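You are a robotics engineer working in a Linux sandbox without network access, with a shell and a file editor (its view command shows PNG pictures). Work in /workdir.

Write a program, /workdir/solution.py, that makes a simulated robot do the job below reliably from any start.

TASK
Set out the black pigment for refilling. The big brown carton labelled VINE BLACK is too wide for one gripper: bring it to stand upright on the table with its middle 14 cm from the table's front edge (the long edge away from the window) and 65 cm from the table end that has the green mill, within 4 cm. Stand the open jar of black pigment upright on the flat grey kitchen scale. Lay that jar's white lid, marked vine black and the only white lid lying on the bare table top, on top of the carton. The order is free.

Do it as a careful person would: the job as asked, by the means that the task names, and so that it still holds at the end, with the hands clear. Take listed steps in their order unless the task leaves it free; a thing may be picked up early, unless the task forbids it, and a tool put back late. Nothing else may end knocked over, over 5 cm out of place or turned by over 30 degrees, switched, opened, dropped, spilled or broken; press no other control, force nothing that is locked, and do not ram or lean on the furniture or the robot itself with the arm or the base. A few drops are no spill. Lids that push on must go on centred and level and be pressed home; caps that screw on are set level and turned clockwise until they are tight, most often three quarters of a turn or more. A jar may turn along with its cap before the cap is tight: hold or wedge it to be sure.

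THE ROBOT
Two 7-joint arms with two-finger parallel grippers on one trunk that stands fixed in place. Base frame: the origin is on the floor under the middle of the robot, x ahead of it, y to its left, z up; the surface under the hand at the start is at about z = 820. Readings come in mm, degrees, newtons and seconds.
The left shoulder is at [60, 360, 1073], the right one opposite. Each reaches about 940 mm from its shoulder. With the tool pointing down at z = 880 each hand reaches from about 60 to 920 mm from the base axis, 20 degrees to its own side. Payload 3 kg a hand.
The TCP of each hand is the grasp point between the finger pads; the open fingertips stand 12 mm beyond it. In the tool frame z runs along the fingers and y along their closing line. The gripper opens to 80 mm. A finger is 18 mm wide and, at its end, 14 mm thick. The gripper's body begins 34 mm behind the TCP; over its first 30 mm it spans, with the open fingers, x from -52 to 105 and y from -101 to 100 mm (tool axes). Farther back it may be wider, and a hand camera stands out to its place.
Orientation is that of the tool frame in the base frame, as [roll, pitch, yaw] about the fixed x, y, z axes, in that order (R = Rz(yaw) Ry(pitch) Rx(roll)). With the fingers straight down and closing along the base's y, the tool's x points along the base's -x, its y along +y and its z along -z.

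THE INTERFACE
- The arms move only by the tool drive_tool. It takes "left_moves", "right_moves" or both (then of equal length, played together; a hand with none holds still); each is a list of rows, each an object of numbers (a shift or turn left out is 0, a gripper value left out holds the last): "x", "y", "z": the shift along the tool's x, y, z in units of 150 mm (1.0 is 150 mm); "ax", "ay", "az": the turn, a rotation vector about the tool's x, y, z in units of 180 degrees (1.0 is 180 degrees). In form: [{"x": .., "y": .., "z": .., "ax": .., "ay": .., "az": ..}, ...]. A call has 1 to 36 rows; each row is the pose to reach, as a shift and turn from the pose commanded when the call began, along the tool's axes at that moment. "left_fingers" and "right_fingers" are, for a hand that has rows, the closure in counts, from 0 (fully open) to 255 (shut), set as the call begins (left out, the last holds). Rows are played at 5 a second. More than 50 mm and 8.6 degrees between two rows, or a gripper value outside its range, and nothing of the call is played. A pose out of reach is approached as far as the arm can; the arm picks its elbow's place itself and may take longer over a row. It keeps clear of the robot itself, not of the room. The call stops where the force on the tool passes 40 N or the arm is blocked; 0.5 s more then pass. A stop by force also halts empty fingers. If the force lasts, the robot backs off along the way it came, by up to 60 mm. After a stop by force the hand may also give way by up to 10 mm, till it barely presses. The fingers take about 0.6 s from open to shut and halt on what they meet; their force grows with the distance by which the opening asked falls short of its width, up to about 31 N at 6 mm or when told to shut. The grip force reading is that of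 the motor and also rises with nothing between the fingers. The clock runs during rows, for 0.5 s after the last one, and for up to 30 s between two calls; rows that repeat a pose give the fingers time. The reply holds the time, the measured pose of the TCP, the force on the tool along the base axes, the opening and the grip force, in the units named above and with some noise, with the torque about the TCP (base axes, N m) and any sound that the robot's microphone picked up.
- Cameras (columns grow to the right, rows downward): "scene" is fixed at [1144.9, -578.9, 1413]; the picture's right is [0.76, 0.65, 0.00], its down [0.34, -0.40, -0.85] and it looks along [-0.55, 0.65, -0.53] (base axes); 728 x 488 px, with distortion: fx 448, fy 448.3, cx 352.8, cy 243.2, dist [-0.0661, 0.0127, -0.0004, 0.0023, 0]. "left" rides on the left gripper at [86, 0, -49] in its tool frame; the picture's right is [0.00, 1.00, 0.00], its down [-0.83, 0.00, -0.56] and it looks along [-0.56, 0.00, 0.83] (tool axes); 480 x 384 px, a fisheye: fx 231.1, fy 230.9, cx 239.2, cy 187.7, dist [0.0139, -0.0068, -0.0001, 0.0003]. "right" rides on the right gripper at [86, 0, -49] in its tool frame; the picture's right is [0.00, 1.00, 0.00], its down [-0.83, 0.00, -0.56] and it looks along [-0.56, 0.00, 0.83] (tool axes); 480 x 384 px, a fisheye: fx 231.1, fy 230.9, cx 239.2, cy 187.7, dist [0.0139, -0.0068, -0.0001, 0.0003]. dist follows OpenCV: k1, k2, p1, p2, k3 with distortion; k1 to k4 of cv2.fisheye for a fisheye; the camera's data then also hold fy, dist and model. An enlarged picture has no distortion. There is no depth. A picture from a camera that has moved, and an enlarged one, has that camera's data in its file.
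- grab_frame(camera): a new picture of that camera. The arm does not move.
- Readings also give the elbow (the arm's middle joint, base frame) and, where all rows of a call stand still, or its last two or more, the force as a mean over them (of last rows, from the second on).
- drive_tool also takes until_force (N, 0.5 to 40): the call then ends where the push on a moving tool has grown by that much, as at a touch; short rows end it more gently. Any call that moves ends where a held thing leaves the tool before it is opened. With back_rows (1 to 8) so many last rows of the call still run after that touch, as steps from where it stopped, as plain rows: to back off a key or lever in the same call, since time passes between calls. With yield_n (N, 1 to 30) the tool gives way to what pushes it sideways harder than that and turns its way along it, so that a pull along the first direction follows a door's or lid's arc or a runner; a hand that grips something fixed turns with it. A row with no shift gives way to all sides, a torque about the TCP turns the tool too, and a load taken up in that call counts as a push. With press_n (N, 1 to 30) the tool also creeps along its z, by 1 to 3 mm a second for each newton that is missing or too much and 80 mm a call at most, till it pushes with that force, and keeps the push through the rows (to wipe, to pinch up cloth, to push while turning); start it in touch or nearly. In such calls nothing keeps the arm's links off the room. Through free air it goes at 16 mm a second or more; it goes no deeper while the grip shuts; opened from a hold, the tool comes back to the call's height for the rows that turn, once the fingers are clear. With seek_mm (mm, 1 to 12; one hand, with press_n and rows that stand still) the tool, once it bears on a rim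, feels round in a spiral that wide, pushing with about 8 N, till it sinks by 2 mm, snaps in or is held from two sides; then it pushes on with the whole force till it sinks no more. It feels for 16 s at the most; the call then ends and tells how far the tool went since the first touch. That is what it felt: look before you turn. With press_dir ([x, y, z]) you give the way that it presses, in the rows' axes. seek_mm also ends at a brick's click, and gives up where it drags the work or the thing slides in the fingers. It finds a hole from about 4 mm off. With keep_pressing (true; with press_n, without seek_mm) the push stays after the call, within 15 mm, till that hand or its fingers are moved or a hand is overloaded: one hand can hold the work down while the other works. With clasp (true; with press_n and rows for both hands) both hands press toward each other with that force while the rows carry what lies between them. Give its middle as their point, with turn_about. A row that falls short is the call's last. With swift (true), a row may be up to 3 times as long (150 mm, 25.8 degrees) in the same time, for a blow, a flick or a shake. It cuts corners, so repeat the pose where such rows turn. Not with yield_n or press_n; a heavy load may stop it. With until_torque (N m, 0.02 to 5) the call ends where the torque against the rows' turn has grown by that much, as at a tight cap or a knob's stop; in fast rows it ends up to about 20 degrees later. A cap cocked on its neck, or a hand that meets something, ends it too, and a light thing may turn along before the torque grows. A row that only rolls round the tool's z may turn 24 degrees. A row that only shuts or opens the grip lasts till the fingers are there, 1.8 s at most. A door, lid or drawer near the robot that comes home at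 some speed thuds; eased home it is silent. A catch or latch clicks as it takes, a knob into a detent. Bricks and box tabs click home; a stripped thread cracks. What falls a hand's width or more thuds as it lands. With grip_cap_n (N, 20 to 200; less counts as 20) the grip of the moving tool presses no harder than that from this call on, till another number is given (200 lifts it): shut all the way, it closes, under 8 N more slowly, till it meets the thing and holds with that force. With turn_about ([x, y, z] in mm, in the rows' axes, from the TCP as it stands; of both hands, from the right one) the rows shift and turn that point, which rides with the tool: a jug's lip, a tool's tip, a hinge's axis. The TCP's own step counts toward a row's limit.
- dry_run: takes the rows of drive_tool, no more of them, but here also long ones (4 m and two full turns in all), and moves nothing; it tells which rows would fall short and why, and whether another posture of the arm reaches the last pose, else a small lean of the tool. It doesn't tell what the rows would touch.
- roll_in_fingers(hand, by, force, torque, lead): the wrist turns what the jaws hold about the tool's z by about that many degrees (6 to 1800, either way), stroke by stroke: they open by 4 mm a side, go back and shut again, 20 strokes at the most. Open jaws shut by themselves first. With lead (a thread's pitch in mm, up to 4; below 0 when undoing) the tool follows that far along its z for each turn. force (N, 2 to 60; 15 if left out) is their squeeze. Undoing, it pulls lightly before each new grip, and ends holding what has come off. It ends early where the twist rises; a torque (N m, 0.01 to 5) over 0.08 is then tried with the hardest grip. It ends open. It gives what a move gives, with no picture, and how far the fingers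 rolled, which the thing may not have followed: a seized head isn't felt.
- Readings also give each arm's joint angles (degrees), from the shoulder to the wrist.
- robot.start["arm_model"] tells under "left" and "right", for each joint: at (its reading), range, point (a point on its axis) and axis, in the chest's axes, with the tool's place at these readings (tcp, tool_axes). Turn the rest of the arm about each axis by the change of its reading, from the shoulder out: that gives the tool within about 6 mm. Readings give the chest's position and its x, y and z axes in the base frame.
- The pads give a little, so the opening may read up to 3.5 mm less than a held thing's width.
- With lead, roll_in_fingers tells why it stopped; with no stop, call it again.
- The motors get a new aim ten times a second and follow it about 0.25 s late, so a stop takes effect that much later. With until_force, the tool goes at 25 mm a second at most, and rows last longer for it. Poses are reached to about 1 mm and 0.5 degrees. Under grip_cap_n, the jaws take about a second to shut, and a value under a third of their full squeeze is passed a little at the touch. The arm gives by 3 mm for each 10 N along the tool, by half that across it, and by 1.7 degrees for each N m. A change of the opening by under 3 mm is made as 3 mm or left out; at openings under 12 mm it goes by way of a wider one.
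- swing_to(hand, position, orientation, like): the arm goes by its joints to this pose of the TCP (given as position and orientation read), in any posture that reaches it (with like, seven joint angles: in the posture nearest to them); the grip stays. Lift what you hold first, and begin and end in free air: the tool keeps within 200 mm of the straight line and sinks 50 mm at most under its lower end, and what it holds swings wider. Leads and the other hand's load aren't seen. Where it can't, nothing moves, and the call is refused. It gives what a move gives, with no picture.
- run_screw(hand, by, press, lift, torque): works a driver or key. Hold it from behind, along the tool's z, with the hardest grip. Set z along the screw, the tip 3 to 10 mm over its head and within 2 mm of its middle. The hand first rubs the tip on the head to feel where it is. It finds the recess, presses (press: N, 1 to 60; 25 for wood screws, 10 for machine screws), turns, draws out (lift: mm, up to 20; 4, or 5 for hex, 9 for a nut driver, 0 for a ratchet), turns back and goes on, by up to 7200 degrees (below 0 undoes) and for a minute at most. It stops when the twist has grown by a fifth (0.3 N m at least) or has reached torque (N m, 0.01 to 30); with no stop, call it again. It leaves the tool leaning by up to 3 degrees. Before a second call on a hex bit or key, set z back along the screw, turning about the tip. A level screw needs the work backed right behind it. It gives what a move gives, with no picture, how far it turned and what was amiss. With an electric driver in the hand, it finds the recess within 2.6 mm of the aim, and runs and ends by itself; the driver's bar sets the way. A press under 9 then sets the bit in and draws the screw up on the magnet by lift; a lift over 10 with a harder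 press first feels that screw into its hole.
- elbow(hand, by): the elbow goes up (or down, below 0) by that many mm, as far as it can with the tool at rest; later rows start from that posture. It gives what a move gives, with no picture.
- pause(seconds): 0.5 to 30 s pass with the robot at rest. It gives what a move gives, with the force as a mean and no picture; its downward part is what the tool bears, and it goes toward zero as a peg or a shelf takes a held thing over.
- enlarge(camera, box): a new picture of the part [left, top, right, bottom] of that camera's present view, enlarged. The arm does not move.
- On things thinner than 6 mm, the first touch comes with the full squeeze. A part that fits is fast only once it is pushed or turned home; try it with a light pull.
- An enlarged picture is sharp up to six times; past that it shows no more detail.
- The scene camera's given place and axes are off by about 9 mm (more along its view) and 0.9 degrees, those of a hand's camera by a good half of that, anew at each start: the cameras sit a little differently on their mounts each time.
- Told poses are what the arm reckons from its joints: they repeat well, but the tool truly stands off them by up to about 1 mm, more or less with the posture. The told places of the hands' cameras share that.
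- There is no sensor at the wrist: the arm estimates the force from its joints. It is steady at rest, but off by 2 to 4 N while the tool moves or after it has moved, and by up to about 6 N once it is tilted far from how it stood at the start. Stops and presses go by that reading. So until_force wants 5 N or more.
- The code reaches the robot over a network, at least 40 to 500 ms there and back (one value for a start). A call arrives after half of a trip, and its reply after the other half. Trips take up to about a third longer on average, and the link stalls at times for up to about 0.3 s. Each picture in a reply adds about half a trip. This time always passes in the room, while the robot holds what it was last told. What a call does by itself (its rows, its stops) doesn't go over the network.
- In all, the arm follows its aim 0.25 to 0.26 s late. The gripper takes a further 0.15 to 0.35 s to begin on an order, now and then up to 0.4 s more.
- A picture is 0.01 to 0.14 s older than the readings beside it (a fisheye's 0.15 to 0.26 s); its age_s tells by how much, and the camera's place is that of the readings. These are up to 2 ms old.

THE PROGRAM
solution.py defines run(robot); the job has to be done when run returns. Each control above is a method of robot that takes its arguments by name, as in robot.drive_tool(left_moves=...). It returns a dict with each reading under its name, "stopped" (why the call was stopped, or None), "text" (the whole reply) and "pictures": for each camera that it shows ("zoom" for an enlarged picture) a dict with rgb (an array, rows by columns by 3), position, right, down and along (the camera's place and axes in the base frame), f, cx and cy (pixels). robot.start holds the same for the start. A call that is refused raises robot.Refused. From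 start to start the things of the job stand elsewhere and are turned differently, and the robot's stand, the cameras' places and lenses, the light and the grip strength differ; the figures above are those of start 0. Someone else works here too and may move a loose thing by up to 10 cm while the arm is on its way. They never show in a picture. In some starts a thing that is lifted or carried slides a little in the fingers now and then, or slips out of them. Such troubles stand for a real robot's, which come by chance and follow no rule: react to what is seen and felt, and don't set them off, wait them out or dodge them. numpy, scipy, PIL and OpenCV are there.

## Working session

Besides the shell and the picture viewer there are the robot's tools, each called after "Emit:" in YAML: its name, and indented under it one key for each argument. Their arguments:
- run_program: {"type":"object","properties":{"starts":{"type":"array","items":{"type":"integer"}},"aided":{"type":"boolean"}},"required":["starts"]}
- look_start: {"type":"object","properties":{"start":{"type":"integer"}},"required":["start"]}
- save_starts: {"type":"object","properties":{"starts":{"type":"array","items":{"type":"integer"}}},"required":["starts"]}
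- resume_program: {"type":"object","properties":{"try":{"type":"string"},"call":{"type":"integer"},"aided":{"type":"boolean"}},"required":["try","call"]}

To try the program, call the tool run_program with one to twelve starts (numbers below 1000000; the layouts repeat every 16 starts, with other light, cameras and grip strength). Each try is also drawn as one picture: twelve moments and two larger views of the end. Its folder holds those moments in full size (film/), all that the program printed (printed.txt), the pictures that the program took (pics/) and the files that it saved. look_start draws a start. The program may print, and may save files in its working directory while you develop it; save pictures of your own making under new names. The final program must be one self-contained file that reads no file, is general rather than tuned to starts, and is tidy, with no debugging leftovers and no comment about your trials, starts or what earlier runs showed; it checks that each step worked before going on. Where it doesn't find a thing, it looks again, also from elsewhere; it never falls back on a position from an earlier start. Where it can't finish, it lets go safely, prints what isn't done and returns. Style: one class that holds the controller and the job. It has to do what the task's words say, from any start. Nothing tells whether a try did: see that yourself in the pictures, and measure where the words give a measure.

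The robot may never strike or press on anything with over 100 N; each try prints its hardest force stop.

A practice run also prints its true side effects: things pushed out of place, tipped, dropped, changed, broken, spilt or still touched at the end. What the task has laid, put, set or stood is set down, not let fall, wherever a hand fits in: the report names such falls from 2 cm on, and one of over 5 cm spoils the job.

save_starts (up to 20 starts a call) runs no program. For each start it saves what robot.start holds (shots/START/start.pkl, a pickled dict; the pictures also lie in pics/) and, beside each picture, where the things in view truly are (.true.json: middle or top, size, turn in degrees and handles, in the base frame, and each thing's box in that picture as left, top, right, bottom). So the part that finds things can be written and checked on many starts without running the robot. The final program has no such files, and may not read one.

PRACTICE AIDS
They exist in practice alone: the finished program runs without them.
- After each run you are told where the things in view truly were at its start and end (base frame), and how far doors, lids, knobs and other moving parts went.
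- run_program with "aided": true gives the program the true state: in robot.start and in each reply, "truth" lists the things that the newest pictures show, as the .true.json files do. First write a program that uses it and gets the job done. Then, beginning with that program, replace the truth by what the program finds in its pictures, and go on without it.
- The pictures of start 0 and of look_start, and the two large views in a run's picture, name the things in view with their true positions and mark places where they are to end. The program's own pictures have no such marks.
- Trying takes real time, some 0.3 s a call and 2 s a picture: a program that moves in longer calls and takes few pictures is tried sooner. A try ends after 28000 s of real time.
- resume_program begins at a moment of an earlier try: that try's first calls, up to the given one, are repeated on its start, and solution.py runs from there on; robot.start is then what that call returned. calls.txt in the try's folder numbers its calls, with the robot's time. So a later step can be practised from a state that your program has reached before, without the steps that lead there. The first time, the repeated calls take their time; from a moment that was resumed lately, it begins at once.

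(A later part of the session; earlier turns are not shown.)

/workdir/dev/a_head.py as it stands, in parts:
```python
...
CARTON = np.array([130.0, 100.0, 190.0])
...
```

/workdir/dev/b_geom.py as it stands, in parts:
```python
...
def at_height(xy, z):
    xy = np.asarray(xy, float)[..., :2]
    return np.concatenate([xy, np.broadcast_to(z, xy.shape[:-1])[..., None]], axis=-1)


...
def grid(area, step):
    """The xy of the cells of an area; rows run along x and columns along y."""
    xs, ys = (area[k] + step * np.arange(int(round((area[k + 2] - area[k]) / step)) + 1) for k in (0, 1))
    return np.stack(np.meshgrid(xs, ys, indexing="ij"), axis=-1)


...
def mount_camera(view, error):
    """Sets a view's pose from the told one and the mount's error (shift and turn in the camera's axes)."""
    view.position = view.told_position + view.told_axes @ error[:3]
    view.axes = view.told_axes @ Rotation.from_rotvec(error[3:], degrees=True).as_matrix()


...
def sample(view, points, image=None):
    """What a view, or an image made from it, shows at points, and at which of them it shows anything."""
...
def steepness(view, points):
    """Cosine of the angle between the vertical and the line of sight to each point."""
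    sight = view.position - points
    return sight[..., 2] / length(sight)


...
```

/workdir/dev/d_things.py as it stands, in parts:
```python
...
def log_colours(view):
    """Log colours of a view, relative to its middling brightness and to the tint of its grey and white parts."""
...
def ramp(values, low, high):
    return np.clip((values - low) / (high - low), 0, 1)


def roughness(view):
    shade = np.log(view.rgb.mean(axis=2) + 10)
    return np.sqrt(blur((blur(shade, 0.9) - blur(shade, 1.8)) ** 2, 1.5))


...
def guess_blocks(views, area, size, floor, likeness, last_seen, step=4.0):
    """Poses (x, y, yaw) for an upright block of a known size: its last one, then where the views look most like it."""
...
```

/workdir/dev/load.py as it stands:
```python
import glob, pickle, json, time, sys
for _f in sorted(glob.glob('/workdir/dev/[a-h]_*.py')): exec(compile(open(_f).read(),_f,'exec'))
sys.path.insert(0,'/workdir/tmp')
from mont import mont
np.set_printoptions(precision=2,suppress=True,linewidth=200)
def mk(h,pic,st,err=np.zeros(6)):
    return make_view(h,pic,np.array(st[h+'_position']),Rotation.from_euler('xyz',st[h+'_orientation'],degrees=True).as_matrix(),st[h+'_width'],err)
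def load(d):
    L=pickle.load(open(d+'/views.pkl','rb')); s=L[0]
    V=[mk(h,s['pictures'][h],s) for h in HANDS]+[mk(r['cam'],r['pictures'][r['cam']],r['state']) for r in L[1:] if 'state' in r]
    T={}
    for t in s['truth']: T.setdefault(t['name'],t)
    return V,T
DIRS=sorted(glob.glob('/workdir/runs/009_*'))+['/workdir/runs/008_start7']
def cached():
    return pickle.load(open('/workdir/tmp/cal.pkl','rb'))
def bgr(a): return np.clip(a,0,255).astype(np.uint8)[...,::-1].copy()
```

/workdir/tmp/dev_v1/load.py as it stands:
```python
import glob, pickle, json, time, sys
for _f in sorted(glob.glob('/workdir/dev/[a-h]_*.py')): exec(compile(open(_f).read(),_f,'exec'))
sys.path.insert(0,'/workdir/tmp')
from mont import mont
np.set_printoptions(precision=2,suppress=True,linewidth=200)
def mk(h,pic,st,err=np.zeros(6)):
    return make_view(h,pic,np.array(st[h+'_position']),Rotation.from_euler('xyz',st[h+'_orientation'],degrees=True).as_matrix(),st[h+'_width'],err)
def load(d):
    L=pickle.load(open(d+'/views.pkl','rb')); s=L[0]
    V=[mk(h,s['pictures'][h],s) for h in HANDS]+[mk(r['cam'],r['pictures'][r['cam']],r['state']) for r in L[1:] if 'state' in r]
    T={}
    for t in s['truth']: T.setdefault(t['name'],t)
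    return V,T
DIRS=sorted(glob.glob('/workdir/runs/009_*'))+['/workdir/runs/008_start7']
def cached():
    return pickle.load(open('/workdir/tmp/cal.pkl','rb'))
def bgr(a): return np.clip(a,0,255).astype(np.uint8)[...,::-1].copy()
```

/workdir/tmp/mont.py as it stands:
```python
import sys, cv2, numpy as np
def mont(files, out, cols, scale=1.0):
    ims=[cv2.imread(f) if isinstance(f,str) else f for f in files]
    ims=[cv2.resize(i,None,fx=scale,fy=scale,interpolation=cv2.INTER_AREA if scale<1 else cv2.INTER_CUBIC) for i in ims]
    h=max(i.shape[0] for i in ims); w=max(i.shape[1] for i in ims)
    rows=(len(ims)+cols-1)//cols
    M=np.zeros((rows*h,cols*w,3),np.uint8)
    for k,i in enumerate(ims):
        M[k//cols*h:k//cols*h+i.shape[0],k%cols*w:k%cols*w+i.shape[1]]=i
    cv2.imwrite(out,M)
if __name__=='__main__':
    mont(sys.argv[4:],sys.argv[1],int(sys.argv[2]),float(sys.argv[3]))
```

```bash
cd /workdir; cut -c1-230 runs/013_start0/log.txt
```

```text
  #1 t1 swing L [620.4, 380.1, 1150.5] dq [0, 0, 0, 0, 0, 0, 0]  carton [607, -27, 915] y-132 t0 jar [767, 429, 843] y137 t0 lid [800, 10, 825] y-90 t0
  #2 t4 swing R [469.4, -690.6, 1139.8] dq [1, 0, -1, 0, 0, 0, 0] 
  #6 t10 swing L [739.8, 300.6, 1119.8] dq [-1, 0, 1, 0, 0, 0, 0] 
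  #7 t13 swing R [539.7, -699.5, 1139.9] dq [-5, 0, 6, 0, 0, 0, 0] 
  #11 t21 swing L [519.9, 299.9, 1150.1] dq [-3, 0, 2, 0, 1, 0, 0] 
  #12 t23 swing R [500.2, -479.4, 1140.1] dq [1, 0, -1, 0, -1, 0, 0] 
  #16 t30 swing L [730.0, 370.5, 1114.8] dq [-2, 0, 3, 0, -1, 0, 1] 
  #17 t32 swing R [719.8, -169.9, 1120.0] dq [0, 0, 1, 0, 0, 0, 0] 
  #21 t36 swing L [659.9, 129.1, 1139.8] dq [-1, 0, 1, 0, -1, 0, 0] 
  #22 t38 swing R [539.8, -229.8, 1170.5] dq [2, 0, -1, 0, 0, 0, 0] 
STOCK 12 goal [578.9, -99.8] | carton [607.4, -27.3] z819 s0.97 y46.9 | scale [817.3, -173.4] z819 s0.81 y-3.6 | jar [767.0, 428.0] z819 s1.28 tone-1.19 | lid [801.0, 9.0] z819 s0.65 | others 22 13.6s
CLASP 47 45 -16 76 [[607.4, -27.3], [578.9, -99.8]]
  #26 t62 swing L [624.9, 99.2, 1109.2] dq [2, 0, -2, 0, 0, 0, 0] 
  #27 t66 swing R [590.7, -153.5, 1109.3] dq [7, 0, -7, 0, 0, 0, 0] 
  #28 dry every row is in reach
  SEE find_carton ['[607.4, -27.3] z819 s0.90 y47.0']
  #32 t76 n21 l_force=10 L[624.3, 99.2, 954.8] F[-4, -2, 2] w80.0 R[590.4, -153.5, 955.0] F[3, -3, 1] w80.0 
  SEE find_carton ['[607.4, -27.3] z819 s0.92 y46.5']
  #36 t80 n6 fingers=96 fingers=96 L[624.4, 99.3, 954.9] F[-4, -2, 2] w50.1 R[590.4, -153.5, 955.0] F[3, -3, 1] w50.1 
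  #37 t83 n11 l_force=8 L[626.1, 54.2, 954.7] F[-2, 0, 1] w50.1 R[588.4, -108.5, 954.3] F[2, -5, 2] w50.1 
  #38 t85 n6 clasp=True press_n=8 L[624.4, 45.3, 954.5] F[-1, 4, 1] w50.1 R[590.5, -100.3, 954.8] F[-1, -10, 4] w50.2 
  #39 t87 n6 clasp=True press_n=25.0 L[627.5, 44.5, 954.7] F[5, 22, 1] w51.0 R[591.5, -97.1, 954.6] F[-10, -25, 4] w51.1  carton [609, -26, 915] y-134 t0
  #40 t90 n9 clasp=True press_n=25.0 L[630.4, 44.1, 970.3] F[17, 23, -10] w53.0 R[590.6, -93.4, 967.2] F[-14, -23, -10] w51.7  carton [611, -23, 929] y-137 t1
  #41 t95 n20 clasp=True press_n=25.0 L[596.8, -30.2, 969.9] F[15, 21, -9] w53.4 R[556.5, -167.0, 967.0] F[-15, -25, -8] w51.9  carton [577, -97, 928] y-138 t1
  #42 t97 n6 clasp=True press_n=25.0 L[596.9, -29.7, 966.4] F[15, 21, -11] w53.0 R[557.2, -167.6, 963.9] F[-14, -24, -9] w51.7  carton [578, -97, 925] y-137 t1
  #43 t99 n6 clasp=True press_n=25.0 L[596.6, -30.3, 962.1] F[17, 20, -9] w53.2 R[556.4, -167.4, 959.1] F[-15, -26, -9] w51.7  carton [577, -97, 921] y-138 t1
  #44 t101 n6 clasp=True press_n=25.0 L[596.7, -30.1, 958.1] F[15, 19, -10] w53.2 R[556.7, -167.5, 955.4] F[-14, -25, -9] w51.7  carton [578, -97, 917] y-137 t1
  #45 t103 n6 clasp=True press_n=25.0 L[597.7, -29.6, 956.0] F[15, 21, -6] w53.4 R[557.7, -166.5, 954.7] F[-12, -24, -1] w51.6  carton [578, -97, 915] y-138 t0
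  #46 t105 n6 clasp=True press_n=25.0 L[598.7, -28.9, 954.8] F[11, 24, 2] w53.4 R[558.3, -166.0, 954.7] F[-14, -23, 8] w51.7  carton [579, -97, 915] y-138 t0
  #47 t107 n6 clasp=True press_n=6 L[593.0, -27.2, 954.6] F[4, 6, 2] w50.7 R[556.9, -171.2, 953.7] F[-3, -6, 4] w50.7  carton [574, -98, 915] y-134 t0
  #48 t109 n6 fingers=0 fingers=0 L[593.1, -27.0, 954.4] F[-3, -1, 2] w80.0 R[557.0, -171.4, 953.8] F[2, -4, 1] w80.0 
  #49 t113 n15  L[588.7, 22.1, 955.4] F[-2, -1, 1] w80.0 R[558.6, -225.2, 953.4] F[4, -4, 0] w80.0 
  #50 t116 n11  L[588.6, 21.8, 1109.0] F[-3, -1, 1] w80.0 R[558.7, -224.3, 1109.9] F[3, -4, 2] w80.0 
  #51 t120 swing L [729.9, 370.1, 1114.5] dq [-3, 0, 3, 0, -1, 0, 1] 
  #52 t126 swing R [719.8, -169.9, 1119.4] dq [-1, 0, 1, 0, 0, 0, 0] 
  #56 t130 swing L [660.3, 130.8, 1139.2] dq [-2, 0, 2, 0, -1, 0, 0] 
  #57 t133 swing R [539.6, -230.0, 1169.7] dq [1, 0, -1, 0, 0, 0, 0] 
STOCK 4 goal [578.9, -99.8] | carton [575.4, -98.0] z819 s0.96 y45.9 | scale [818.0, -171.3] z819 s0.89 y-3.4 | jar [767.0, 428.0] z819 s1.38 tone-1.27 | lid [800.7, 9.6] z819 s0.75 | others 21 5.0s
GRASP to [575.4, -98.0] {'hand': 'left', 'twist': 320.0, 'lean': 16.0, 'opening': 80.0, 'cost': 3.8, 'height': 15.5} 1.2s
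  #61 t143 swing R [479.8, -440.6, 1179.5] dq [2, 0, -1, 0, -1, 0, 0] 
  #62 t145 swing L [692.7, 60.7, 1110.3] dq [-1, 0, 1, 0, 0, 0, 0] 
  #63 dry every row is in reach
  #64 t149 n14  L[800.5, 9.3, 938.8] F[-1, 1, 2] w80.0 
  SEE find_lids ['[801.4, 8.3] z819 s0.83']
  #67 t152 n6  L[801.2, 9.5, 925.1] F[2, 0, 2] w80.0 
  SEE find_lids ['[801.8, 8.5] z819 s0.82']
  #70 t157 n10  L[801.3, 8.8, 873.3] F[-1, -1, 4] w80.0 
  #71 t160 n14 l_force=7 L[801.6, 8.3, 834.9] F[-1, 0, 3] w80.0 
  #72 t162 n6 fingers=255 L[801.9, 8.3, 835.3] F[-1, -2, 3] w54.1  lid [801, 10, 825] y-90 t0
  #73 t167 n17  L[800.6, 8.1, 1049.9] F[2, 0, 1] w54.1  lid [800, 10, 1040] y-90 t1
  #74 t171 n19  L[575.1, -97.6, 1038.9] F[2, 1, 2] w54.1  lid [575, -95, 1029] y-107 t1
  SEE find_carton ['[574.8, -99.4] z819 s0.81 y45.0']
  #78 t176 n14 l_force=6 L[575.4, -97.5, 1025.6] F[0, -2, 1] w54.1 STOP stopped in row 12 (left hand): the force on the tool changed by as much as was asked; the commanded pose now lies on the row's lin lid [575, -95, 1016] y-107 
  #79 t178 n6 l_force=6 L[575.3, -97.5, 1025.6] F[0, -2, -1] w54.1 STOP stopped in row 4 (left hand): the force on the tool changed by as much as was asked; the commanded pose now lies on the row's line
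  #80 t180 n6 fingers=0 L[575.2, -97.6, 1025.6] F[0, -2, -1] w80.0  lid [575, -95, 1015] y-107 t0
  #81 t182 n7  L[575.4, -97.4, 1055.9] F[-2, -1, -1] w80.0 
  #82 t185 n7  L[575.2, -97.9, 1109.2] F[-1, -2, 0] w80.0 
  #83 t186 swing L [729.9, 371.6, 1115.3] dq [-1, 0, 1, 0, 0, 0, 0] 
  #84 t188 swing R [720.1, -169.3, 1118.9] dq [-2, 0, 2, 0, -1, 0, 0] 
  #88 t192 swing L [661.0, 132.4, 1139.7] dq [-2, 0, 2, 0, -1, 0, 0] 
  #89 t196 swing R [540.3, -229.7, 1169.8] dq [0, 0, -1, 0, 0, 0, 0] 
STOCK 4 goal [578.9, -99.8] | carton [575.4, -98.0] z819 s0.96 y44.5 | scale [818.0, -171.3] z819 s0.89 y-2.9 | jar [767.0, 428.0] z819 s1.38 tone-1.26 | lid [575.9, -94.5] z1009 s0.43 | others 21 5.0s
GRASP to [818.0, -171.3] None 0.0s
GRASP to [665.0, 120.0] {'hand': 'left', 'twist': 280.0, 'lean': 0.0, 'opening': 80.0, 'cost': 0.5, 'height': 26.0} 0.6s
  #93 t208 swing R [480.7, -439.7, 1179.4] dq [2, 0, -2, 0, 0, 0, 0] 
  #94 t210 swing L [757.0, 430.3, 1108.9] dq [0, 0, 0, 0, 0, 0, 0] 
  #95 dry every row is in reach
  #96 t214 n12  L[767.2, 424.8, 951.1] F[0, 0, 2] w80.0 
  SEE find_jars ['[768.0, 429.5] z819 s1.34 tone-1.16', '[810.0, 384.5] z819 s0.26 tone-0.56']
  #99 t218 n8  L[767.3, 427.8, 895.4] F[0, 0, 0] w80.0 
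  SEE find_jars ['[768.5, 430.0] z819 s1.44 tone-1.15']
  #102 t221 n7  L[768.4, 429.7, 883.8] F[-1, 1, 0] w80.0 
  #103 t225 n14 l_force=7 L[768.5, 429.9, 845.3] F[-1, 0, 3] w80.0 
  #104 t227 n6 fingers=255 L[768.4, 429.9, 845.5] F[-1, 0, 3] w52.4  jar [768, 429, 844] y137 t0
  #105 t229 n6  L[767.9, 430.0, 860.1] F[0, 1, 0] w52.4  jar [768, 430, 858] y137 t0
  #106 t233 n15  L[658.9, 296.3, 860.5] F[0, 0, 1] w52.4  jar [659, 296, 858] y125 t1
  #107 t236 n13  L[646.8, 158.1, 859.5] F[-1, -1, 0] w52.4  jar [647, 157, 858] y113 t1
  #108 t238 n8  L[665.1, 120.1, 861.5] F[-1, 0, -1] w52.4  jar [665, 120, 859] y109 t0
  #109 t241 n15 l_force=6 L[665.2, 120.0, 845.7] F[-1, 0, 2] w52.4 STOP stopped in row 11 (left hand): the force on the tool changed by as much as was asked; the commanded pose now lies on the row's lin jar [665, 119, 844] y109 t0
  #110 t243 n6 l_force=6 L[665.2, 119.9, 845.6] F[-1, 0, 2] w52.4 STOP stopped in row 3 (left hand): the force on the tool changed by as much as was asked; the commanded pose now lies on the row's line
  #111 t245 n6 fingers=0 L[665.2, 119.9, 845.6] F[-1, 0, 2] w80.0  jar [665, 119, 843] y109 t0
  #112 t248 n12  L[665.5, 119.5, 969.1] F[-1, -2, 1] w80.0 
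  #113 t251 n10  L[666.2, 120.2, 1109.7] F[0, 0, -1] w80.0 
  #114 t253 swing L [729.5, 371.3, 1114.2] dq [0, 0, 0, 0, 0, 0, 0] 
  #115 t256 swing R [719.5, -170.6, 1120.6] dq [-2, 0, 2, 0, -1, 0, 0] 
  #119 t259 swing L [659.5, 129.2, 1139.9] dq [-1, 0, 1, 0, 0, 0, 0] 
  #120 t262 swing R [539.3, -230.7, 1170.3] dq [0, 0, 0, 0, 0, 0, 0] 
STOCK 4 goal [578.9, -99.8] | carton None | scale [818.0, -171.3] z819 s0.89 y-2.4 | jar [665.0, 119.0] z819 s1.06 tone-1.08 | lid None | others 21 5.5s
  #124 t273 swing L [739.9, 450.7, 1119.8] dq [0, 0, 0, 0, 0, 0, 0] 
  REFUSED swing_to right [640.0, -30.0, 1159.4950814865047] it found no way there; nothing moved
PRINT Looking from where the hands got to: it found no way there; nothing moved
STOCK 6 goal [578.9, -99.8] | carton None | scale [818.0, -171.3] z819 s0.88 y-2.1 | jar [665.0, 119.0] z819 s0.99 tone-1.05 | lid None | others 22 7.3s
  #128 t287 swing L [559.8, 330.3, 1169.5] dq [3, 0, -4, 0, 0, 0, 0] 
  #129 t289 swing R [659.3, -381.3, 1140.1] dq [5, 0, -5, 0, 1, 0, -1] 
STOCK 8 goal [578.9, -99.8] | carton [574.7, -98.0] z819 s0.98 y45.5 | scale [818.7, -171.9] z819 s0.88 y-2.4 | jar [665.0, 119.0] z819 s0.99 tone-1.05 | lid [575.4, -94.4] z1009 s0.45 | others 22 10.3s
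GRASP to [818.7, -171.9] {'hand': 'right', 'twist': 30.0, 'lean': 0.0, 'opening': 80.0, 'cost': 0.4, 'height': 26.0} 0.6s
  #133 t305 swing L [479.8, 439.7, 1179.6] dq [2, 0, -2, 0, 0, 0, 1] 
  #134 t307 swing R [608.2, 75.3, 1109.9] dq [-1, 0, 1, 0, -1, 0, 0] 
  #135 dry every row is in reach
  #136 t312 n13  R[664.7, 117.7, 949.9] F[0, -1, 2] w80.0 
  SEE find_jars ['[664.0, 119.5] z819 s1.15 tone-1.11']
  #139 t316 n8  R[665.8, 119.2, 896.0] F[1, -1, 1] w80.0 
  SEE find_jars ['[663.5, 118.5] z819 s1.29 tone-1.30']
  #142 t319 n7  R[663.8, 119.2, 882.8] F[1, -1, 0] w80.0 
  #143 t323 n14 l_force=7 R[663.5, 118.9, 846.1] F[2, -2, 1] w80.0 
  #144 t325 n6 fingers=255 R[663.5, 119.0, 846.1] F[1, -2, 1] w51.4  jar [664, 119, 844] y110 t0
  #145 t327 n6  R[663.2, 119.6, 860.3] F[2, -2, 0] w51.4  jar [664, 120, 858] y110 t1
  #146 t331 n14  R[760.9, 4.3, 860.8] F[1, -2, -1] w51.4  jar [761, 5, 858] y99 t0
  #147 t333 n7  R[773.7, -21.5, 860.1] F[-1, -3, -1] w51.4  jar [774, -21, 858] y97 t0
  #148 t335 n7  R[773.6, -22.2, 879.0] F[-1, -2, -1] w51.4  jar [774, -22, 877] y97 t1
  #149 t338 n9  R[803.1, -85.4, 878.0] F[0, -1, 1] w51.4  jar [804, -85, 876] y92 t0
  #150 t340 n10  R[821.4, -162.5, 879.2] F[0, -1, 0] w51.4  jar [822, -162, 877] y86 t0
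  #151 t342 n6  R[818.6, -172.6, 878.2] F[1, -2, 0] w51.4  jar [819, -172, 876] y86 t0
  SEE find_scale ['[816.8, -167.8] z819 s0.87 y-2.4']
  #155 t348 n14 l_force=6 R[818.8, -172.0, 863.7] F[-1, -3, -1] w51.4 STOP stopped in row 12 (right hand): the force on the tool changed by as much as was asked; the commanded pose now lies on the row's li jar [819, -172, 861] y86
  #156 t349 n6 l_force=6 R[818.8, -171.9, 863.7] F[-1, -3, -1] w51.4 STOP stopped in row 4 (right hand): the force on the tool changed by as much as was asked; the commanded pose now lies on the row's lin
  #157 t352 n6 fingers=0 R[818.8, -171.9, 863.8] F[0, -2, -1] w80.0 
  #158 t354 n11  R[818.6, -172.1, 969.6] F[2, -1, 0] w80.0 
  #159 t357 n11  R[739.2, -192.0, 1109.4] F[2, -4, 1] w80.0 
  #160 t360 swing L [730.1, 369.4, 1114.5] dq [0, 0, 0, 0, 0, 0, 0] 
  #161 t363 swing R [719.8, -170.0, 1119.8] dq [-4, 0, 4, 0, -1, 0, 1] 
  #165 t367 swing L [659.6, 131.0, 1139.6] dq [-1, 0, 1, 0, 0, 0, 0] 
  #166 t370 swing R [540.0, -230.2, 1169.8] dq [-2, 0, 1, 0, 0, 0, 0] 
STOCK 4 goal [578.9, -99.8] | carton None | scale [818.0, -171.3] z819 s0.89 y-2.5 | jar [819.0, -171.8] z837 s1.00 tone-1.20 | lid None | others 21 5.0s
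  #170 t382 swing L [739.9, 450.1, 1119.1] dq [0, 0, 0, 0, 0, 0, 0] 
  REFUSED swing_to right [640.0, -30.0, 1159.4950814865047] it found no way there; nothing moved
PRINT Looking from where the hands got to: it found no way there; nothing moved
STOCK 6 goal [578.9, -99.8] | carton None | scale [818.7, -171.3] z819 s0.88 y-2.1 | jar [819.2, -171.8] z837 s0.98 tone-1.24 | lid None | others 22 6.9s
  #174 t396 swing L [560.0, 329.4, 1169.3] dq [4, 0, -4, 0, 0, 0, 0] 
  #175 t397 swing R [660.5, -380.4, 1139.6] dq [3, 0, -4, 0, 1, 0, -1] 
STOCK 8 goal [578.9, -99.8] | carton [574.7, -98.0] z819 s0.98 y44.5 | scale [818.6, -171.3] z819 s0.88 y-2.1 | jar [819.6, -171.8] z837 s0.99 tone-1.24 | lid [575.8, -94.3] z1009 s0.45 | others 22 9.7s
PRINT Done.
real 630
```

View /workdir/runs/013_start0/film.png

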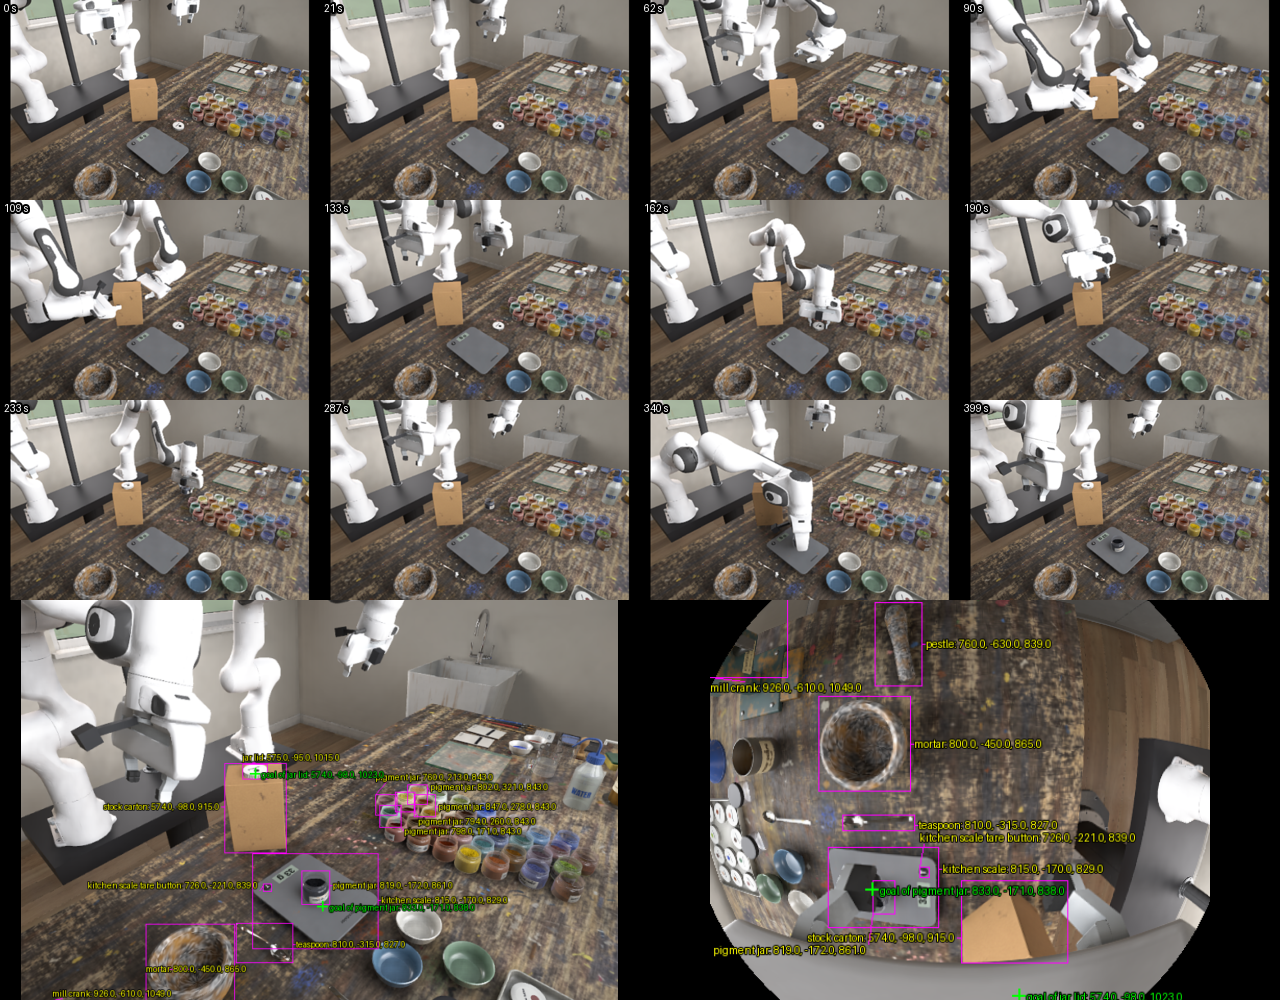

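```bash
cd /workdir; grep -E "STOCK|SEE|PRINT|GRASP|CLASP|REFUSED|real" runs/013_start9/log.txt | cut -c1-230
cat > tmp/lk.py <<'EOF'
exec(open('/workdir/dev/load.py').read())
def looks(d):
    err,st=pickle.load(open(d+'/looks.pkl','rb'))
    out=[]
    for n,V,truth,z,rd in st:
        for v in V:
            v.rgb=v.rgb.astype(np.float32); mount_camera(v,err[v.hand])
        out.append(SimpleNamespace(n=n,V=V,truth=truth,z=st[-1][3],rd=rd))
    return out
EOF
cat > tmp/t14.py <<'EOF'
exec(open('/workdir/tmp/lk.py').read())
L=looks('runs/013_start0')
print([l.n for l in L])
sel=[l for l in L if l.n in (118,123,127,132)]
ims=[bgr(v.rgb) for l in sel for v in l.V]
cv2.imwrite('tmp/m.png',np.vstack([np.hstack(ims[:4]),np.hstack(ims[4:])]))
EOF
python3 tmp/t14.py
```

```text
STOCK 12 goal [569.5, -97.1] | carton [606.7, 67.3] z820 s0.99 y-3.1 | scale [815.9, -173.4] z820 s0.80 y-2.1 | jar [785.0, 467.0] z820 s1.00 tone-1.11 | lid [801.3, 9.4] z820 s0.68 | others 22 11.5s
CLASP -3 135 -16 76 [[606.7, 67.3], [588.1, -14.9], [569.5, -97.1]]
  SEE find_carton ['[606.7, 67.9] z820 s0.95 y-3.4']
  SEE find_carton ['[606.7, 67.3] z820 s0.96 y-3.7']
STOCK 4 goal [569.5, -97.1] | carton [571.3, -96.0] z820 s0.96 y-5.5 | scale [813.8, -171.3] z820 s0.89 y-3.9 | jar [785.0, 466.5] z820 s1.08 tone-1.13 | lid [801.1, 9.6] z820 s0.86 | others 21 4.5s
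GRASP to [571.3, -96.0] {'hand': 'left', 'twist': 320.0, 'lean': 16.0, 'opening': 80.0, 'cost': 4.8, 'height': 15.5} 1.1s
  SEE find_lids ['[801.9, 9.8] z820 s1.00']
  SEE find_lids ['[802.1, 9.8] z820 s0.99']
  SEE find_carton ['[571.3, -96.0] z820 s0.87 y-3.6']
STOCK 4 goal [569.5, -97.1] | carton [571.3, -96.0] z820 s0.96 y-5.0 | scale [813.8, -171.3] z820 s0.90 y-3.9 | jar [785.0, 467.0] z820 s1.09 tone-1.17 | lid [571.9, -95.9] z1010 s0.72 | others 22 4.9s
GRASP to [813.8, -171.3] None 0.0s
GRASP to [695.0, 90.0] {'hand': 'left', 'twist': 60.0, 'lean': 0.0, 'opening': 80.0, 'cost': 0.3, 'height': 26.0} 0.6s
  SEE find_jars ['[783.5, 467.0] z820 s1.18 tone-1.15']
  SEE find_jars ['[784.0, 466.5] z820 s1.18 tone-1.08']
STOCK 4 goal [569.5, -97.1] | carton [571.3, -96.7] z820 s0.96 y-5.0 | scale [812.5, -170.6] z820 s0.90 y-3.9 | jar [697.5, 91.0] z820 s0.93 tone-1.11 | lid [572.1, -95.8] z1010 s0.71 | others 23 5.2s
GRASP to [812.5, -170.6] {'hand': 'right', 'twist': 340.0, 'lean': 0.0, 'opening': 80.0, 'cost': 0.3, 'height': 26.0} 0.6s
  SEE find_jars ['[696.0, 90.5] z820 s1.16 tone-1.04']
  SEE find_jars ['[695.0, 90.0] z820 s1.15 tone-1.06']
  SEE find_scale ['[817.2, -171.4] z820 s0.90 y-3.5']
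STOCK 4 goal [569.5, -97.1] | carton [570.7, -96.7] z820 s0.96 y-5.3 | scale [813.2, -170.6] z820 s0.90 y-4.3 | jar [813.2, -171.1] z838 s1.13 tone-1.21 | lid [571.7, -95.8] z1010 s0.72 | others 22 5.3s
PRINT Done.
real 533
[5, 10, 15, 20, 25, 31, 35, 55, 60, 66, 69, 77, 87, 92, 98, 101, 118, 123, 127, 132, 138, 141, 154, 164, 169, 173, 178]
```

View /workdir/tmp/m.png

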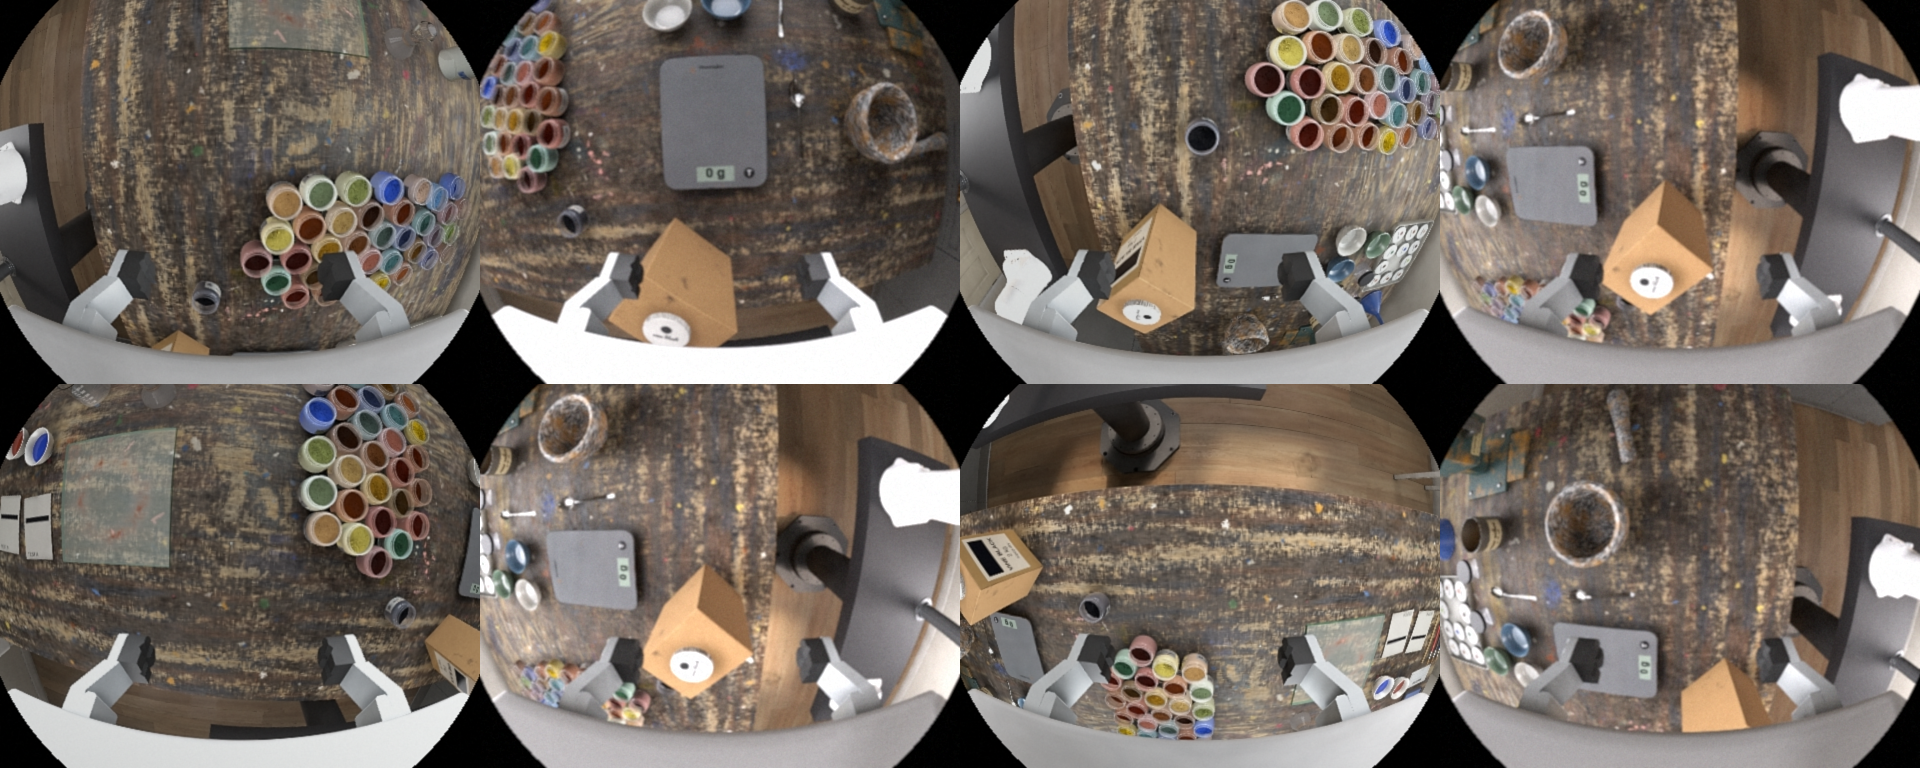

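```bash
cd /workdir; cat > tmp/t14.py <<'EOF'
exec(open('/workdir/tmp/lk.py').read())
L=looks('runs/013_start0')
V=[v for l in L if l.n in (118,123) for v in l.V]; z=L[0].z
area=(250.0, -560.0, 1040.0, 720.0)
def likeness(view):
    return ramp(log_colours(view) @ [1, 0, -1], 0.3, 0.45) * ramp(-roughness(view), -0.03, -0.015)
print(np.array(guess_blocks(V,area,CARTON,z,likeness,None)))
places=grid(area,4.); tops=at_height(places,z+190)
votes,count=np.zeros((2,)+places.shape[:2])
for view in V:
    image = likeness(view)
    (top, seen), (foot, foot_seen) = sample(view, tops, image), sample(view, at_height(places, z), image)
    weight = seen * ramp(steepness(view, tops), 0.15, 0.6)
    votes, count = votes + weight * top * (1 - 0.3 * foot_seen * (1 - foot)), count + weight
a=np.hstack([(votes/(count+.2))**2,count/3])
a=cv2.resize(a,(1920,600))
cv2.imwrite('tmp/m.png',255*np.vstack([np.hstack([likeness(v)*(0.3+0.7*v.free) for v in V]),a]))
EOF
python3 tmp/t14.py
```

```text
[[ 386. -416.   25.]
 [ 386. -412.   55.]
 [ 378. -416.  175.]
 [ 426. -384.   90.]
 [ 382. -428.  145.]
 [ 422. -380.  120.]
 [ 430. -360.   25.]
 [ 370. -416.  115.]
 [ 434. -368.  150.]
 [ 582. -100.   45.]
 [ 542. -148.  135.]
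 [ 590. -108.  140.]
 [ 570. -124.    0.]
 [ 330. -420.  105.]
 [ 610. -104.   90.]
 [ 550. -148.  105.]][ WARN:0@0.876] global loadsave.cpp:1063 imwrite_ Unsupported depth image for selected encoder is fallbacked to CV_8U.
```

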